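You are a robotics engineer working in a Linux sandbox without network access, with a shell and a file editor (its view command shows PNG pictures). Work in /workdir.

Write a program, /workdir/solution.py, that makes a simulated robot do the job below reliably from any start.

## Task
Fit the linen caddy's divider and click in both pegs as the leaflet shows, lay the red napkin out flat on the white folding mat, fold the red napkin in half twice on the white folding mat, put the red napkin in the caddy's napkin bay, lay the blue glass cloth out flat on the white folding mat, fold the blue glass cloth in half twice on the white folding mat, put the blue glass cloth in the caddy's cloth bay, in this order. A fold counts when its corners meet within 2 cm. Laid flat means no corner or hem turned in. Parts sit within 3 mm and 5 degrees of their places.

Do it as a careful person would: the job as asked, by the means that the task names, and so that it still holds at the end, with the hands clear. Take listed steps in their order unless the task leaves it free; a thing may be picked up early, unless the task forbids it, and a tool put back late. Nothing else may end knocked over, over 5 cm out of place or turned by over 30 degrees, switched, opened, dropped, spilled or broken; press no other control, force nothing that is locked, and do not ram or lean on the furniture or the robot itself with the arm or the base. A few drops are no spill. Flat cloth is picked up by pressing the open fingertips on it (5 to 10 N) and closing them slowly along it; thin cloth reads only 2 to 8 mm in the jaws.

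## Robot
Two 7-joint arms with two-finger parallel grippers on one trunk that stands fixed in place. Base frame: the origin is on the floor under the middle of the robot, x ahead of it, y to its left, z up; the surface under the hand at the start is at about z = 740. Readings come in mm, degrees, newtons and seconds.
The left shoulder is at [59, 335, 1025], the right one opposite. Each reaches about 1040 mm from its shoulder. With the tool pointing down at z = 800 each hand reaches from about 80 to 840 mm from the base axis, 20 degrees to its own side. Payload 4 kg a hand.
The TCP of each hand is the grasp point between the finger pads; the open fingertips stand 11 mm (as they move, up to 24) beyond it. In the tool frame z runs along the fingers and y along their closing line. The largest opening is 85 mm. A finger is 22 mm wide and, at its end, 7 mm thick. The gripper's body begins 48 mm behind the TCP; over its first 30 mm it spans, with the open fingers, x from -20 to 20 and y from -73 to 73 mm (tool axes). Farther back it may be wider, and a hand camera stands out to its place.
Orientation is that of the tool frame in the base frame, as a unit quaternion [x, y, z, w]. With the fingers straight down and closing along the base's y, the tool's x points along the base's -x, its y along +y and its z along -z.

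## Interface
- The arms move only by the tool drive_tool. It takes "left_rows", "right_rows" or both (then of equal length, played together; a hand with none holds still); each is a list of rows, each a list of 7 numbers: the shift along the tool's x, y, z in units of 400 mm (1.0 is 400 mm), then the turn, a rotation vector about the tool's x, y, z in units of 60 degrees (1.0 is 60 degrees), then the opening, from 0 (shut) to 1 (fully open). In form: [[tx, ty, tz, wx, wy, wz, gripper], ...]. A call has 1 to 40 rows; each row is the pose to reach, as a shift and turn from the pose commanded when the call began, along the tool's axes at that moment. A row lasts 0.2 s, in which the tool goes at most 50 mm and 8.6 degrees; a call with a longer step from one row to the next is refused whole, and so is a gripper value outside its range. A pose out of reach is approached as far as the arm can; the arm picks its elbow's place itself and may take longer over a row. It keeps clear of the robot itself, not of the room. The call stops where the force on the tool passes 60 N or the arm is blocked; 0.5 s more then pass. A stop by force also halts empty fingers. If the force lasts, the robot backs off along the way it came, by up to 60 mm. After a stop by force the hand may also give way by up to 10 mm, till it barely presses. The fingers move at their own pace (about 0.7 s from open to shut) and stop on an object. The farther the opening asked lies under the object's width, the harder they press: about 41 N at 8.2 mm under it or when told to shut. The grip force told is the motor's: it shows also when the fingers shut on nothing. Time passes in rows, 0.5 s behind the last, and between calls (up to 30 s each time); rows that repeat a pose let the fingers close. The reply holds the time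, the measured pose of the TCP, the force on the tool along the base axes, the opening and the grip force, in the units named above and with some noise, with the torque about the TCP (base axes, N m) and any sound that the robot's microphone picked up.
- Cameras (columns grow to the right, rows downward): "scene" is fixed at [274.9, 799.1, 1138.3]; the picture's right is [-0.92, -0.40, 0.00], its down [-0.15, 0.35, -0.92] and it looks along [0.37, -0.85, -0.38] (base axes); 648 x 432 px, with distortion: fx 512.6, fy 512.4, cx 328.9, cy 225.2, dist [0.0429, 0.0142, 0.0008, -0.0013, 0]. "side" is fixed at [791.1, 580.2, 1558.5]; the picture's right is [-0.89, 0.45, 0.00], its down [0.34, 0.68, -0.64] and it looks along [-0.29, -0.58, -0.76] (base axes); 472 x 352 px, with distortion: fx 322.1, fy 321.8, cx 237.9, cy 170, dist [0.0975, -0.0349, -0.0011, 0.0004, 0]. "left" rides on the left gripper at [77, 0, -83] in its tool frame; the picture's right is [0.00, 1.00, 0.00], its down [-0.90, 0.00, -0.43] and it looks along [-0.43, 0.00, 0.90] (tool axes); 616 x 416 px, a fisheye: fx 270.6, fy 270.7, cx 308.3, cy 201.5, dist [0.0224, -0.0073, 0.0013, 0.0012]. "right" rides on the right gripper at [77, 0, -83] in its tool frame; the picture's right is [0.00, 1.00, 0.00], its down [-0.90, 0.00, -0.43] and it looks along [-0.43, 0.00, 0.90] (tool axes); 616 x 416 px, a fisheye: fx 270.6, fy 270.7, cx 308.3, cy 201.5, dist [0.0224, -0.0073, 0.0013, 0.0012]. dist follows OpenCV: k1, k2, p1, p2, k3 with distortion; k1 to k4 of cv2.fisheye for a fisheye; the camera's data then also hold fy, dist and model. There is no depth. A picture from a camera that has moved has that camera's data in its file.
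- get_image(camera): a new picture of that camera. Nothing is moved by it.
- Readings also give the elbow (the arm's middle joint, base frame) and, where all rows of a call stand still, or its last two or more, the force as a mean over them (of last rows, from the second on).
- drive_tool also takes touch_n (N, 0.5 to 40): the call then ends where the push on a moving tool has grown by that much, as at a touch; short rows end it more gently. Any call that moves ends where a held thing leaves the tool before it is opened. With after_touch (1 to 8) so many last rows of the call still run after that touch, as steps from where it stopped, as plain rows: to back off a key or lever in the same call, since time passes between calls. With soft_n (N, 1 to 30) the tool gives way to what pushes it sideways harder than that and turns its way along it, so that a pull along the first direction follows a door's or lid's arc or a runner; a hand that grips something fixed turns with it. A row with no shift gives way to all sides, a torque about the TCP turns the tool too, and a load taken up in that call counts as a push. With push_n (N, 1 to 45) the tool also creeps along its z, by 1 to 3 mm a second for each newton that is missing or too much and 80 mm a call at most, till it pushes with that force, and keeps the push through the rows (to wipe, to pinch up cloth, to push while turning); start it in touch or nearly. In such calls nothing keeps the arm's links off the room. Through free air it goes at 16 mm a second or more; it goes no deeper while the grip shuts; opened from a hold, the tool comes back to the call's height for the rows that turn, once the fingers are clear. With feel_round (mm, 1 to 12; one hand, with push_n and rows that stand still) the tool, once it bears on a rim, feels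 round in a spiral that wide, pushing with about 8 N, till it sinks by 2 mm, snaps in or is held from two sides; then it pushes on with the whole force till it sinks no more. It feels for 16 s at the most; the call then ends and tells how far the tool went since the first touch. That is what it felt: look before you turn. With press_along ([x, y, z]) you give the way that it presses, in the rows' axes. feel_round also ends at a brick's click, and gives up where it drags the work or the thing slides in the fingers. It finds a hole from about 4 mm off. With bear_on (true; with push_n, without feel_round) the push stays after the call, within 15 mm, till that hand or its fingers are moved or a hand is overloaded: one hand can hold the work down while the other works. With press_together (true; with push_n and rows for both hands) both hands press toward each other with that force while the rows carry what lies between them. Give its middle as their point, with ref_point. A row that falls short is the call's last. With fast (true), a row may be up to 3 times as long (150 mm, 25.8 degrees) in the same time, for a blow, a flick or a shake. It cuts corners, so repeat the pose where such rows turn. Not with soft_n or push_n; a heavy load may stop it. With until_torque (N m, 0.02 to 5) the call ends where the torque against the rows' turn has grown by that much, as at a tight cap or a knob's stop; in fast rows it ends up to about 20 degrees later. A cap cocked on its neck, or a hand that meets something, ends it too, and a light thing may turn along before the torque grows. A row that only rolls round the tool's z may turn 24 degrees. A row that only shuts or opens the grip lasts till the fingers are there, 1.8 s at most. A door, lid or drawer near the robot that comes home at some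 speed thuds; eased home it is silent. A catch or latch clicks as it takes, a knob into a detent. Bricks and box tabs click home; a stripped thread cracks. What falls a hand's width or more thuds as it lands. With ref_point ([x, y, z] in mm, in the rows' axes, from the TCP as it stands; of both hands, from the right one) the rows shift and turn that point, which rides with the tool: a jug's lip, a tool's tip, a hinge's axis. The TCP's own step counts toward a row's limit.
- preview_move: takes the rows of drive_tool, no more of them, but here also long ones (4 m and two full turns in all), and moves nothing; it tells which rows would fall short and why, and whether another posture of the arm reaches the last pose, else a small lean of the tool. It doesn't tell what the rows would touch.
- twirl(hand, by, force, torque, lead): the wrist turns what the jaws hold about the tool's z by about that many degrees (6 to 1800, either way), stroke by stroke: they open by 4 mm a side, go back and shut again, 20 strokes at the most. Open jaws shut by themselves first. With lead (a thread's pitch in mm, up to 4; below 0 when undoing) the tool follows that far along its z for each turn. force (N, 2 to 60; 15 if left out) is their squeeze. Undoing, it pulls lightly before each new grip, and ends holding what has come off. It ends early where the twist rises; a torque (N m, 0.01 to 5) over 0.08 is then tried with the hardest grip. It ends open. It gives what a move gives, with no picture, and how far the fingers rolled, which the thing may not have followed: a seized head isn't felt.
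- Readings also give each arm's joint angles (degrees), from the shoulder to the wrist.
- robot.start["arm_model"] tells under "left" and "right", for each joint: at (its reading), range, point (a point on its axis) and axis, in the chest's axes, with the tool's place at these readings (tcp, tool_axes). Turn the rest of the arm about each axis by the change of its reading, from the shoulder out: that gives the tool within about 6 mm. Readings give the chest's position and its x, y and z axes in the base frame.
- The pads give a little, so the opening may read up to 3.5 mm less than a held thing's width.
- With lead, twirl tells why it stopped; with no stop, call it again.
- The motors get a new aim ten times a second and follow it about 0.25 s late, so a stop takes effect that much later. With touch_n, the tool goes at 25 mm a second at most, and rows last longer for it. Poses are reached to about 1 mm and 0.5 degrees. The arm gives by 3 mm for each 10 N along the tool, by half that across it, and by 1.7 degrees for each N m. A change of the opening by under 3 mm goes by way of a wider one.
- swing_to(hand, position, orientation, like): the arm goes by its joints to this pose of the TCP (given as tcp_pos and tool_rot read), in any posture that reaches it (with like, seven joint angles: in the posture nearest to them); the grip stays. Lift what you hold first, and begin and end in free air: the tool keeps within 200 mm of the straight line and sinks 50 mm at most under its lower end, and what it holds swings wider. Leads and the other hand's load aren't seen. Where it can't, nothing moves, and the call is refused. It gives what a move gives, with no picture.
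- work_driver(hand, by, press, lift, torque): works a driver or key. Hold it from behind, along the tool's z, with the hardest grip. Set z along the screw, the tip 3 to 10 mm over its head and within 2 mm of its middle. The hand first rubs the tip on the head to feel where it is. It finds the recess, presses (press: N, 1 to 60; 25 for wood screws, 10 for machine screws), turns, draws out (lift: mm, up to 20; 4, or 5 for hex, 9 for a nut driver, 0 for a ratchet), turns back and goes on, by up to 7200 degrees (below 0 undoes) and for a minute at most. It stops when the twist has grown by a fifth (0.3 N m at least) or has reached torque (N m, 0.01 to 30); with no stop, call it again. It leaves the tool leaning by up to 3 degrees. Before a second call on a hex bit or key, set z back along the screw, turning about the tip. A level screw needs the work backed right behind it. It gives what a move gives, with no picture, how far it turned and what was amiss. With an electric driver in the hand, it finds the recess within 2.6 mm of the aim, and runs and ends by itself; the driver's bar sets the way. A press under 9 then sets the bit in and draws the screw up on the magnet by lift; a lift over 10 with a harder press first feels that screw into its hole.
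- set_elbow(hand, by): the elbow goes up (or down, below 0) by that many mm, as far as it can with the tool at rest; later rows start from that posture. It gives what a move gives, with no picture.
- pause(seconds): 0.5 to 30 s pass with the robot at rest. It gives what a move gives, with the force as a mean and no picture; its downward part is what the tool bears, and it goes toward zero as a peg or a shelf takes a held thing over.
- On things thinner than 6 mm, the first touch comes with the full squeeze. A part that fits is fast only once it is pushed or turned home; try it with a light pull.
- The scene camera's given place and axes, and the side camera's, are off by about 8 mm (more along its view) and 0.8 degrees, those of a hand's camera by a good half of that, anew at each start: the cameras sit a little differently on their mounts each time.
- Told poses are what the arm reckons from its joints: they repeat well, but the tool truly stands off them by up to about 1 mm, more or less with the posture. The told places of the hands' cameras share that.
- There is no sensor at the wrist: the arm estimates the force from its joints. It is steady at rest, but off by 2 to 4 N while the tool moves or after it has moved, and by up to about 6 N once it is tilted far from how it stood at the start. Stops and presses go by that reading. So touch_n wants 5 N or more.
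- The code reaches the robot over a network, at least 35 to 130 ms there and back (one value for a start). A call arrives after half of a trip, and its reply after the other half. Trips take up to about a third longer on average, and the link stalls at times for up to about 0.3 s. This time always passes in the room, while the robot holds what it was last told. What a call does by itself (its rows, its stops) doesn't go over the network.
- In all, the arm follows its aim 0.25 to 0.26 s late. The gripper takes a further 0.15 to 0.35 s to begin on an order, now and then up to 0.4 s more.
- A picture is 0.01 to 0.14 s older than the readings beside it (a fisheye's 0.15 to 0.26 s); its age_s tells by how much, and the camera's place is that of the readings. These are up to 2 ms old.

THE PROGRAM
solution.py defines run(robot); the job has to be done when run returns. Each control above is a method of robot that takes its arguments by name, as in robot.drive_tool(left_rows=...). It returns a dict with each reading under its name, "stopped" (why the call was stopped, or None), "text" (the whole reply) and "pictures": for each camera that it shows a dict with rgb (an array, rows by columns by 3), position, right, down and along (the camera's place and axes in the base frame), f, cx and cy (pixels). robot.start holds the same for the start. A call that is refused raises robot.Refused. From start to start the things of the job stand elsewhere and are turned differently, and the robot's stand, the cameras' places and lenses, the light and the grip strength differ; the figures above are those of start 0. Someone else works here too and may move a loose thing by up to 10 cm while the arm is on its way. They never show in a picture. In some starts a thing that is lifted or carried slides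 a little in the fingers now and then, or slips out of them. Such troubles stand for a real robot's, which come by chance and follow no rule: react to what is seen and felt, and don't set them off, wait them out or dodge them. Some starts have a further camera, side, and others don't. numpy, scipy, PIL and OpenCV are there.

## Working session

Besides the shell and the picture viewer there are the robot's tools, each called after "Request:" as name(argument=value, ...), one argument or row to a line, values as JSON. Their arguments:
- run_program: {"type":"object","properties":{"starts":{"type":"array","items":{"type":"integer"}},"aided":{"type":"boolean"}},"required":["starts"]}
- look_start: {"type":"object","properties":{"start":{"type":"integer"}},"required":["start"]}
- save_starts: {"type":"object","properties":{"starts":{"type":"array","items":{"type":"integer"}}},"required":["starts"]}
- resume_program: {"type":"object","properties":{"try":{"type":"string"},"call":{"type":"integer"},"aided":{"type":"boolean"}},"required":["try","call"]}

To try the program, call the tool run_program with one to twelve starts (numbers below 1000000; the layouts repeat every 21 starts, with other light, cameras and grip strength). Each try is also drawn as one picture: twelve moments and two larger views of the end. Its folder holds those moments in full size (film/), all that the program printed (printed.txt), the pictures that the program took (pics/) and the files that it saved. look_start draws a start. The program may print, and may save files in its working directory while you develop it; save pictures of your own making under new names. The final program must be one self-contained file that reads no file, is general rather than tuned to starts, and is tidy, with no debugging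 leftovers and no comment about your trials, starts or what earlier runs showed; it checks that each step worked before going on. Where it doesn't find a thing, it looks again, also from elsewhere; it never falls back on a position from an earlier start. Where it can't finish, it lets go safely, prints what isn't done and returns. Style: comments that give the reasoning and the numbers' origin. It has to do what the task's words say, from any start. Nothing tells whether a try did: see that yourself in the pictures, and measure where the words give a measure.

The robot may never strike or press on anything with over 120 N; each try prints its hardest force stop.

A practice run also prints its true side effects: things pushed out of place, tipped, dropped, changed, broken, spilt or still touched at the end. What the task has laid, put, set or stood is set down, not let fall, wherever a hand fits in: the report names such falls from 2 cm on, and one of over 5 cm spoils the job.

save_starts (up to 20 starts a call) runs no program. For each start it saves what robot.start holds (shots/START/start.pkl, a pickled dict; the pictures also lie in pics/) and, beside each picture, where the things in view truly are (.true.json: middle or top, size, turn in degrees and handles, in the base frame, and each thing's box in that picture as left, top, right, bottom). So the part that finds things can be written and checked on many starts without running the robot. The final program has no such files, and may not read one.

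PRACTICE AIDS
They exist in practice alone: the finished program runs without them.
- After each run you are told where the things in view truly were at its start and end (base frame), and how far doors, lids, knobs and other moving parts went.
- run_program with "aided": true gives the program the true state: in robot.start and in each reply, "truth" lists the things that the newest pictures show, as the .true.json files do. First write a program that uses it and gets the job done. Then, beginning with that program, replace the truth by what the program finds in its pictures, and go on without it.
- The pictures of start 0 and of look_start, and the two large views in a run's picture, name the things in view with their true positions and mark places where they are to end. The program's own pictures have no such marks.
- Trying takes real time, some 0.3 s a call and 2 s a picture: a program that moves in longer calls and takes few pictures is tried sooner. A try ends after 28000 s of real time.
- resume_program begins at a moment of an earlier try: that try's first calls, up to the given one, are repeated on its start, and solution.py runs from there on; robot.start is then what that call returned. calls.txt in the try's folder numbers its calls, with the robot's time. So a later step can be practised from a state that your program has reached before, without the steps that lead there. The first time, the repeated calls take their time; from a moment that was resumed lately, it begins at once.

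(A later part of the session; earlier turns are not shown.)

```bash
cd /workdir; cat src/85_fold.py src/88_stow.py dev/e75.py
```

```text
# ---------------------------------------------------------------- folding
# A corner is named by its `ways`: the outward directions of its two edges, the fold's direction first.

def corner_of(outline, ways):
    """Where the outermost edges within 32 mm of a corner would meet."""
    corner = outline.box[np.argmax(outline.box @ sum(ways))]
    for _ in range(3):
        local = (outline.rim - corner) @ np.transpose(ways)
        corner = corner + sum(way * max(local[(np.abs(local[:, 1 - k] + 16) < 16) & (np.abs(local[:, k]) < 70), k], default=0)
                              for k, way in enumerate(ways))
    return corner


def corner_grip(bench, outline, ways, width, pitch):
    """A pinch on a corner, along its diagonal."""
    corner, inward = corner_of(outline, ways), -unit(sum(ways))
    near = outline.rim[length(np.cross(outline.rim - corner, inward)) < 11]
    return edge_grip(bench, corner + min((near - corner) @ inward, default=0) * inward, inward, width, 9, width * np.radians(pitch))


def peeling_course(bench, grip, roll):
    """A pinch on two layers, and a lift that bares the mat below them. Only upright does it catch the lower one."""
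    return [pinch_station(bench, grip._replace(care=0.6)),
            Station([at(anchor(grip) + 30 * grip.inward, MAT_TOP + 40)], grip.inward, -8, 0.29, 0, roll)]


def peel(bench, colour, hand, grip, poses):
    """Carry out a peeling course. Returns what pinch() does, or None if a layer stayed behind and the other was laid back."""
    bot = bench.bot
    deeper = pinch(bench, {hand: grip}, poses, P['press2'])
    bot.go({hand: poses[hand][1:2]}, step=25, rest=2)
    below = grip.edge + grid(np.arange(12, 29, 2), np.arange(-4, 5, 2)) @ np.array([grip.inward, np.cross(UP, grip.inward)])
    cam = bench.eyes.look(hand)
    seen = shown(cam, colour, below)
    print('  left behind? %.2f of %d' % ((seen > 0.5).mean(), np.isfinite(seen).sum()), (seen.reshape(9, 5) > 0.5).sum(1), in_jaws(bench, [hand]))  #DEV
    cv2.imwrite('behind%03d.jpg' % bot.state['time_s'], cam['rgb'][..., ::-1])  #DEV
    if (seen > 0.5).mean() < 0.3:
        return deeper
    place, axes, _ = poses[hand][0]
    place = place + (grip.sweep - grip.width / 2 + deeper[hand]) * grip.inward
    bot.go({hand: [(place + 20 * UP + 10 * grip.inward, axes, None), (place + 7 * UP, axes, None)]}, step=25, rest=1)
    release(bench, {hand: -grip.inward}, wipe=10)
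    return None


def folding_course(grip, end, way, roll):
    """From above a pinch over to `end`, where the corner points along `way`."""
    start, swing = at(anchor(grip), MAT_TOP), wrap(bearing(way) - bearing(grip.inward))
    # The arc stays a tenth inside the half circle about the crease, so the lower half isn't lifted.
    return [Station([start + (end - start) * s + np.sin(np.pi * s) ** 0.8 * 0.45 * length(end - start) * UP],
                    turn(UP, s * swing) @ grip.inward, 20 * s * s - 3, 0.29, 0, roll)
            for s in np.arange(1, 8) / 8] + [release_station(end, way, 20, wipe=10)._replace(roll=roll * (abs(roll) > 12) / 2)]


def halved(outline, way):
    """The outline that a fold along this way should leave. The crease takes 15 mm."""
    side = np.cross(UP, way)
    ring = [corner_of(outline, (way, sign * side)) for sign in (1, -1)]
    ring += [(corner_of(outline, (way, sign * side)) + corner_of(outline, (-way, sign * side))) / 2 + 7 * way for sign in (-1, 1)]
    return Outline(np.concatenate([np.linspace(ring[k - 1], ring[k], 100, endpoint=False) for k in range(4)]), True)


def fold_options(bench, outline, way, side, second, wider=0, enough=0):
    """The ways to share a fold between the hands, as (cost, grips, poses, ways at the end), until one costs less than `enough`.

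    The first grip is the one toward `side`, which for the second fold is the open side."""
    sides = np.outer((1, -1), side)
    pinches, spares, (ahead, aside) = P['second'] if second else P['first']
    grips = [corner_grip(bench, outline, (-way, each), width + more, pitch) for each, (width, pitch), more in zip(sides, pinches, (wider, 0))]
    ways = unit(way + sides)
    # What lies outside the inner finger is tucked up in the jaws, and comes down again when they open.
    tucks = [grip.width - grip.outside - spare for grip, spare in zip(grips, spares)]
    ends = np.array([corner_of(outline, (way, each)) for each in sides]) - np.array(tucks)[:, None] * ways + ahead * way + aside * side
    # The cloth between the hands doesn't stretch.
    excess = unit(ends[1] - ends[0]) * max(length(ends[1] - ends[0]) - length(anchor(grips[1]) - anchor(grips[0])) - 8, 0)
    ends += np.outer((0, -1) if second else (0.5, -0.5), excess)
    options = []
    # Half a cloth apart, the hands are too wide to stand upright. They roll away from each other, or one gives way.
    for *rolls, room in ((12, 12, 28), (22, 22, 23), (36, 0, 22), (0, 36, 22), (48, -12, 18), (32, 32, 16)) if second else ((0, 0, 28),):
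        rolls = rolls * np.cross(way, sides)[:, 2]
        courses = [[pinch_station(bench, grip)] + folding_course(grip, at(end, MAT_TOP + (P['level2'] if second else P['level1'])), along, rolled)
                   for grip, end, along, rolled in zip(grips, ends, ways, rolls)]
        if second:
            # The open corner is taken first. Beside the crease one layer brings the other along, so that hand may lean.
            peeling = peeling_course(bench, grips[0], rolls[0] + 6 * np.cross(way, side)[2])
            courses[0][:2] = peeling + peeling[1:]
            courses[1][0] = courses[1][0]._replace(care=0.03)
        for hands in itertools.permutations(HANDS):
            taken = dict(zip(hands, grips))
            if (taken['left'].edge - taken['right'].edge)[1] > -60:
                cost, poses = plan(bench, dict(zip(hands, courses)), facing_away(taken) if second else None, room=room)
                if second and poses:
                    place, axes, _ = poses[hands[1]][0]
                    poses[hands[1]].insert(0, (place - 70 * side + 25 * UP, axes, None))
                # A fold needs the whole sweep, to catch every layer and to keep the cloth in its place.
                options.append((cost + 28 - room + 0.3 * np.abs(rolls).max() + 30 * sum(grip.sweep < grip.width for grip in grips), taken, poses, dict(zip(hands, ways))))
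        if min(option[0] for option in options) < enough:
            break
    return options


def fold(bench, colour, outline, way, side, second, wider=0):
    """Carry two corners over to the other two. The result is False if a layer stayed behind and nothing was folded."""
    bot, options = bench.bot, fold_options(bench, outline, way, side, second, wider, 30)
    print('  fold options', [(np.round(o[0]).item(), ''.join(h[0] for h in o[1])) for o in options], round(bearing(way)))  #DEV
    _, grips, poses, ways = first_in_reach(bench, options, 300)
    mark(bench, 'fold', list(grips.values()), [g.sweep for g in grips.values()])  #DEV
    layers(bench, grips, way)  #DEV
    if second:
        one, other = grips
        deeper = peel(bench, colour, one, grips[one], poses)
        if deeper is None:
            return False
        deeper.update(pinch(bench, {other: grips[other]}, {other: poses[other][1:]}))
    else:
        deeper = pinch(bench, grips, poses)
    bot.go({h: [(place - deeper[h] * ways[h], axes, None) for place, axes, _ in poses[h][1 + second:]] for h in grips}, step=25, rest=1)
    print('  over pitch %s lean %s' % ([round(np.degrees(np.arcsin(-bot.axes(h)[:, 2] @ ways[h]))) for h in grips], [round(lean_of(bot.axes(h))) for h in grips]), in_jaws(bench, grips))  #DEV
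    stack(bench, 'held')  #DEV
    release(bench, ways, wipe=10)
    stack(bench, 'laid')  #DEV
    return True


def second_way(bench, outline, first):
    """The easier direction for the second fold, as (cost, way)."""
    ways = []
    # After a fold toward the right, the crease faces the caddy and the cloth needn't be turned round.
    for sign, extra in ((-1, 0), (1, 25)):
        way = sign * bench.mat_axes[:, 1]
        ways.append((extra + min(option[0] for option in fold_options(bench, outline, way, first, True, enough=60)), way))
        print('   ways', round(bearing(first)), round(bearing(way)), np.round(ways[-1][0]))  #DEV
        if ways[0][0] < 70:
            break
    return min(ways, key=lambda way: way[0])


def fold_ways(bench, outline):
    """The directions of the two folds that the arms find easiest. Toward the robot, the corners end away from the holder."""
    x, y = bench.mat_axes.T[:2]
    plans = []
    for first, extra in ((-x, 0), (x, 15)):
        cost, second = second_way(bench, halved(outline, first), first)
        plans.append((cost + extra + min(option[0] for option in fold_options(bench, outline, first, y, False)), first, second))
        if plans[0][0] < 105:
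            break
    return min(plans, key=lambda plan: plan[0])[1:]


def turn_down(bench, corners, layers):
    """Smooth the tips of some corners, given as (place, ways), of a cloth with so many layers."""
    smooth(bench, [(corner - 64 * unit(sum(ways)), unit(sum(ways))) for corner, ways in corners], layers)


def edges_at(cam, colour, corner, ways):
    """How far out each of a corner's two edges lies, along its last 45 mm."""
    steps = np.arange(-60, 30, 0.5)
    patch = np.nan_to_num(shown(cam, colour, corner + steps[:, None, None] * ways[0] + steps[:, None] * ways[1]), nan=1) > 0.5
    patch = cv2.morphologyEx(patch.astype(np.uint8), cv2.MORPH_CLOSE, cv2.getStructuringElement(cv2.MORPH_ELLIPSE, (25, 25)))
    return np.array([each[steps > -25][:, (steps > -45) & (steps < -5)].sum(0) / 2 - 25 for each in (patch, patch.T)])


def draw_out(bench, colour, corner, ways, short):
    """Draw the upper layers out at a corner, along those of its ways where they may be short.

    The layers look alike, but the outline starts to follow the finger when the upper ones get there."""
    bot, point, outward = bench.bot, at(corner - 48 * ways[0] - 40 * ways[1], MAT_TOP + 3), unit(sum(ways))
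    options = []
    for hand, veer in itertools.product(HANDS, (0, -45, 45, -90, 90)):
        # The camera stands over the corner.
        station = Station([point, point + 30 * outward], turn(UP, veer - 90) @ outward, 0, 0.6, 2, 0, 0.02)
        cost, poses = plan(bench, {hand: [station]}, {hand: (1,)})
        options.append((cost + 0.003 * veer ** 2, hand, poses[hand][0][1], veer))
    cost, hand, axes, veer = min(options, key=lambda option: option[0])
    place, before = touching(point, axes), None
    approach(bench, {hand: (place, axes)})
    bot.drive({hand: [(place + rise * UP, axes, 0) for rise in (16, 7, 7, 7, 7)]}, push_n=P['drawF'])
    for _ in range(13):
        cam = bench.eyes.look(hand)
        edges = edges_at(cam, colour, corner, ways)
        before = edges if before is None else before
        grown = ndimage.median_filter(edges - before, (1, 15)).max(1)
        short = short & (grown < 2)
        stack(bench, 'draw %s%d %s z%.1f grown %s' % (hand[0], veer, ((bot.place(hand) - place) @ np.transpose(ways)).round(), (bot.place(hand) - place)[2], grown))  #DEV
        cv2.imwrite('draw%04d.jpg' % (10 * bot.state['time_s']), cam['rgb'][..., ::-1])  #DEV
        if not short.any():
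            break
        bot.drive({hand: [(bot.place(hand) + step * short @ np.array(ways), axes, 0) for step in (2, 3.5, 3.5)]}, push_n=P['drawF'])
    lift_off(bench, [hand])
    stack(bench, 'drawn')  #DEV


def overhangs(bench, colour, bases, tag):
    """The outline, and how far it has grown past the lower layer's corners, given as (place, ways), along each of their ways."""
    outline = see_cloth(bench, colour, np.mean([base - 70 * sum(ways) for base, ways in bases], 0))
    report(bench, tag, outline)  #DEV
    overs = np.array([np.array(ways) @ (corner_of(outline, ways) - base) for base, ways in bases])
    print('   overs', overs.round().tolist())  #DEV
    if overs.max() > 45 or overs.min() < -15:
        raise Setback('the cloth has shifted')
    return outline, overs


def align(bench, colour, bases):
    """Bring the upper half's corners over the lower half's. Returns the outline and the most that it still sticks out."""
    outline, overs = overhangs(bench, colour, bases, 'ONCE')
    for _ in range(2):
        # What the upper half sticks out at one end, it falls short at the other. The first end may stick out a little.
        aside = np.maximum(overs[:, 1] - (5, 2), 0) @ [ways[1] for _, ways in bases]
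        # Pushed toward the crease, the cloth springs back by about 4 mm.
        shifts = [-aside - over[0] * (over[0] > 9) * ways[0] for over, (_, ways) in zip(overs, bases)]
        if length(np.array(shifts)).max() < 4:
            break
        nudge(bench, [(at(corner_of(outline, ways) - 34 * sum(ways), MAT_TOP), shift) for (_, ways), shift in zip(bases, shifts)
                      if length(shift) > 4], bases[0][1][0], P['drawF'])
        outline, overs = overhangs(bench, colour, bases, 'ONCE')
    if overs[:, 0].min() < 4:
        for (base, ways), over in zip(bases, overs):
            if over[0] < 4:
                draw_out(bench, colour, base, ways, np.array([True, False]))
        outline, overs = overhangs(bench, colour, bases, 'ONCE')
    return outline, overs.max()


def fold_twice(bench, colour, outline):
    """Returns the folded cloth's outline and the ways of its open corner."""
    first, second = fold_ways(bench, outline)
    bases = [(corner_of(outline, ways), ways) for ways in ((first, second), (first, -second))]
    fold(bench, colour, outline, first, second, False)
    for attempt in range(3):
        turn_down(bench, bases[attempt > 0:], 2)
        stack(bench, 'smoothed')  #DEV
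        outline, apart = align(bench, colour, bases)
        checkpoint(bench, 'once')  #DEV
        if apart > 25 or outline.area > 0.6 * CLOTH_SIDES[colour].prod():
            raise Setback("the corners of the first fold don't meet")
        second = second_way(bench, outline, first)[1]
        ways = second, first
        base = corner_of(outline, ways)
        if fold(bench, colour, outline, second, first, True, 9 * attempt):
            break
    else:
        raise Setback('the fingers catch only one layer')
    turn_down(bench, [(base, ways)], 4)
    outline, (over,) = overhangs(bench, colour, [(base, ways)], 'TWICE')
    if np.any(over > (13, 9)):
        nudge(bench, [(at(base - 30 * sum(ways), MAT_TOP + 3), -((over - 2) * (over > (13, 9))) @ np.array(ways))], ways[0], P['drawF'])
        outline, (over,) = overhangs(bench, colour, [(base, ways)], 'TWICE')
    if np.any(over < 4):
        draw_out(bench, colour, base, ways, over < 4)
        outline, (over,) = overhangs(bench, colour, [(base, ways)], 'TWICE')
    return outline, ways


# ---------------------------------------------------------------- into the bay

HEM = 21.0  # so much of a pinched crease stands upright in the jaws


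def crease_grip(bench, outline, ways):
    """A wide pinch on the last crease, which holds all four layers."""
    ends = [corner_of(outline, (-ways[0], sign * ways[1])) for sign in (1, -1)]
    along = unit(ends[1] - ends[0])
    point, inward = 0.55 * ends[0] + 0.45 * ends[1], np.cross(UP, along) * np.sign(np.cross(UP, along) @ ways[0])
    offsets = outline.rim - point
    # The outer finger has to clear whatever sticks out most across its width.
    near = (np.abs(offsets @ along) < 12) & (length(offsets) < 40)
    return edge_grip(bench, point + min(offsets[near] @ inward, default=0) * inward, inward, 50, 7, 5)._replace(care=0.05)


def stowing_course(bench, colour, grip, hang, aside):
    """Lift the folded cloth by its last crease, and draw it over the bay's near wall so that it trails flat.

    `hang` is its length below the fingertips."""
    caddy, start = bench.caddy, at(anchor(grip), MAT_TOP)
    # Stations are told along the pinch's inward way, which points back from the way that the cloth goes.
    swing, bay = wrap(bearing(-caddy.y) - bearing(grip.inward)), caddy.bay(colour) + aside * caddy.x
    above = bay - 150 * caddy.y + (hang + 30) * UP
    lifted = start + 45 * grip.inward + (hang + 30) * UP
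    course = [pinch_station(bench, grip), Station([start + 12 * grip.inward + 70 * UP], grip.inward, -20, 0.29)]
    course += [Station([lifted + share * (above - lifted)], turn(UP, share * swing) @ grip.inward, -15, 0.29) for share in (0, 0.33, 0.67, 1)]
    # The crease stands 21 mm tall in the jaws, and it should fall 10 mm short of the far wall.
    end = BAY_HALF - 10 - HEM - 3
    return course + [Station([bay + along * caddy.y + rise * UP], -caddy.y, -pitch, 0.6, opening)
                     for along, rise, pitch, opening in ((-110, hang + 8, 15, 0), (-40, hang - 15, 15, 0), (10, 65, 15, 0), (end, 35, 8, 0), (end, 13, 8, 16))]


def stow(bench, colour, outline, ways):
    """Put the folded cloth in its bay. Returns the ways of its open corner there."""
    bot, caddy = bench.bot, bench.caddy
    grip, depth = crease_grip(bench, outline, ways), np.ptp(outline.rim @ ways[0])
    side = caddy.x * np.sign(np.cross(ways[0], ways[1])[2])
    aside = (grip.edge - outline.middle) @ ways[1] * (side @ caddy.x)
    options = []
    for hand in HANDS:
        cost, poses = plan(bench, {hand: stowing_course(bench, colour, grip, depth - 20, aside)})
        options.append((cost, {hand: grip}, poses))
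    print('  stow options', [round(o[0]) for o in options], 'aside %.0f' % aside)  #DEV
    _, grips, poses = first_in_reach(bench, options)
    mark(bench, 'stow', [grip], [grip.sweep])  #DEV
    hand, = grips
    pinch(bench, grips, poses, 8)
    bot.go({hand: poses[hand][1:6]}, step=28, rest=4)
    stack(bench, 'hanging')  #DEV
    bot.go({hand: poses[hand][6:]}, step=20, rest=2)
    stack(bench, 'down')  #DEV
    bot.drive({hand: [(bot.place(hand) - back * bot.axes(hand)[:, 2], bot.axes(hand), 16) for back in (0, 0.3, 0, 0.3, 4, 12, 24, 40, 70)]})
    return -caddy.y, side
import traceback
def setup(robot):
    bench=Bench(robot); bench.survey(); bot=bench.bot
    allt={x['name']:x for x in list(robot.start['truth'])+list(bench.bot.state['truth'])}
    t=allt.get('parts holder') or allt['caddy divider']; c=np.array(t['centre']); a=heading(t['yaw'])
    if t['name']!='parts holder': c=c-[17,0,0]
    bench.holder=[(c-75*a,c+75*a,35,HOLDER_TOP),(c+[17,0,0]-94*a,c+[17,0,0]+94*a,12,804)]
    for n,x in allt.items():
        if 'peg' in n:
            p=np.array(x['centre'])
            if np.all(np.abs(p-bench.mat)[:2]<205):
                h='left' if p[1]>bench.mat[1] else 'right'; bench.alone(h)
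                place,axes=bot.arm[h].easy(at(p,748),0,TIP)
                bot.travel({h:(place+45*UP,axes,60)}); bot.go({h:[(place,axes,60),(place,axes,0)]},rest=3)
                try: bot.travel({h:(*bot.arm[h].easy(np.array([bench.mat[0]-80,bench.mat[1]+480 if h=='left' else -720,790]),0,TIP),None)})
                except Setback: pass
                bot.go({h:[(None,None,60)]},rest=1); bot.move(h,bot.place(h)+80*UP)
            else: MASKS.append(p)
    return bench
_odds = corner_odds
def aided_odds(bench):
    def corner_odds(outline, trail):
        vertices, odds = _odds(outline, trail); t = cloth_truth(bench)
        if not t: return vertices, odds
        T = np.array(t['own_corners'])
        return vertices, [0.95 if length((T - v.point)[:, :2]).min() < 18 else min(o, 0.5) for v, o in zip(vertices, odds)]
    globals()['corner_odds'] = corner_odds
def offsets(bench):
    T = own(bench); S = _L['stack']; return (T[S[1:]] - T[S[0]]) @ np.array([_L['second'], _L['first']]).T
VAR = dict(A=('crease', 50, 5, 8), B=('crease', 34, 2.5, 8), C=('crease', 36, 3.3, 16), D=('crease', 66, 5.5, 16), E=('closed', 46, 4, 12), F=('edge', 68, 5.6, 14), G=('open', 64, 5.3, 14))
def relay(bench, colour, outline, ways, name):
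    bot = bench.bot; where, W, drop, press = VAR[name]
    if where in ('crease', 'edge'):
        w = ways if where == 'crease' else (-ways[0], ways[1])
        grip = crease_grip(bench, outline, w); grip = edge_grip(bench, grip.edge, grip.inward, W, 7, drop)._replace(care=0.3 if where == 'edge' else 0.05)
    else:
        w = (-ways[0], -ways[1]) if where == 'closed' else ways
        grip = corner_grip(bench, outline, w, W, np.degrees(drop / W))
    way = -grip.inward; depth = np.ptp(outline.rim @ way); hem = (W - 7) / 2; hang = depth - hem
    far = bench.on_mat(0, -20) + depth / 2 * way + ((grip.edge - outline.middle) @ np.cross(UP, way)) * np.cross(UP, way)
    start = at(anchor(grip), MAT_TOP)
    lifted, above = start + 45 * grip.inward + (hang + 30) * UP, far - (hang + 30) * way + (hang + 30) * UP
    course = [pinch_station(bench, grip), Station([start + 12 * grip.inward + 70 * UP], grip.inward, -20, 0.29), Station([lifted], grip.inward, -15, 0.29), Station([above], grip.inward, -15, 0.29)]
    course += [Station([far - back * way + rise * UP], grip.inward, -pitch, firm, opening) for back, rise, pitch, firm, opening in ((hang + 20, hang + 8, 15, 0.29, 0), (hang - 8, hang - 15, 15, 0.29, 0), (72, 65, 15, 0.6, 0), (hem + 3, 35, 8, 0.6, 0), (hem + 3, 13, 8, 0.6, 16))]
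    options = []
    for hand in HANDS:
        cost, poses = plan(bench, {hand: course}); options.append((cost, {hand: grip}, poses))
    before = offsets(bench)
    cost, grips, poses = first_in_reach(bench, options, 250); hand, = grips
    print('RELAY', name, 'cost %.0f' % cost, 'sweep', grip.sweep); mark(bench, name, [grip], [grip.sweep])
    pinch(bench, grips, poses, press)
    bot.go({hand: poses[hand][1:4]}, step=28, rest=4); stack(bench, 'hanging'); o = bot.opening(hand)
    bot.go({hand: poses[hand][4:]}, step=20, rest=2)
    bot.drive({hand: [(bot.place(hand) - back * bot.axes(hand)[:, 2], bot.axes(hand), 16) for back in (0, 0.3, 0, 0.3, 4, 12, 24, 40, 70)]})
    stack(bench, 'free'); print('RESULT', name, colour, 'jaws', o, 'change', (offsets(bench) - before).round().astype(int).tolist())
    outline = see_cloth(bench, colour, bench.mat); report(bench, 'TWICE', outline)
    return outline
def run(robot):
    bench = setup(robot); k = START() // 21; aided_odds(bench)
    colour = 'blue' if k % 2 else 'red'; bench.colour = colour
    if colour == 'blue': P['drag_x'] = 90
    P.update(until=330, drawF=7.5, first=(((40, 4), (40, 4)), (6, 6), (-4, 2)), second=(((42, 5), (40, 3)), (4, 1), (-15, -11)))
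    try:
        outline = lay_flat(bench, colour, bench.on_mat(0, -350)); checkpoint(bench, 'flat'); cs(bench, 'FLAT')
        outline, ways = fold_twice(bench, colour, outline)
        P['sweep_pitch'] = (-0.3, -1.2)[k // 2 % 2]; print('SWEEP', P['sweep_pitch'])
        smooth(bench, [(corner_of(outline, ways) - 52 * unit(sum(ways)), unit(sum(ways)))], 4); stack(bench, 'swept'); del P['sweep_pitch']
        outline = see_cloth(bench, colour, outline.middle); report(bench, 'TWICE', outline)
        order = ['BCEF', 'CDBG', 'EBAF', 'DECG', 'BDEF', 'CEBG'][k % 6]
        for name in order:
            if bench.bot.state['time_s'] > 620: break
            outline = relay(bench, colour, outline, ways, name)
            if outline.area > 0.36 * CLOTH_SIDES[colour].prod(): break
            if name == 'G':
                turn_down(bench, [(corner_of(outline, ways), ways)], 4); stack(bench, 'smoothed')
            elif name != 'F' and offsets(bench)[2].min() < -14:
                draw_out(bench, colour, corner_of(outline, ways), ways, np.array([True, True]))
                outline = see_cloth(bench, colour, outline.middle); report(bench, 'TWICE', outline)
    except Setback as e: print('SETBACK', e)
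    except Exception: print(traceback.format_exc())
```

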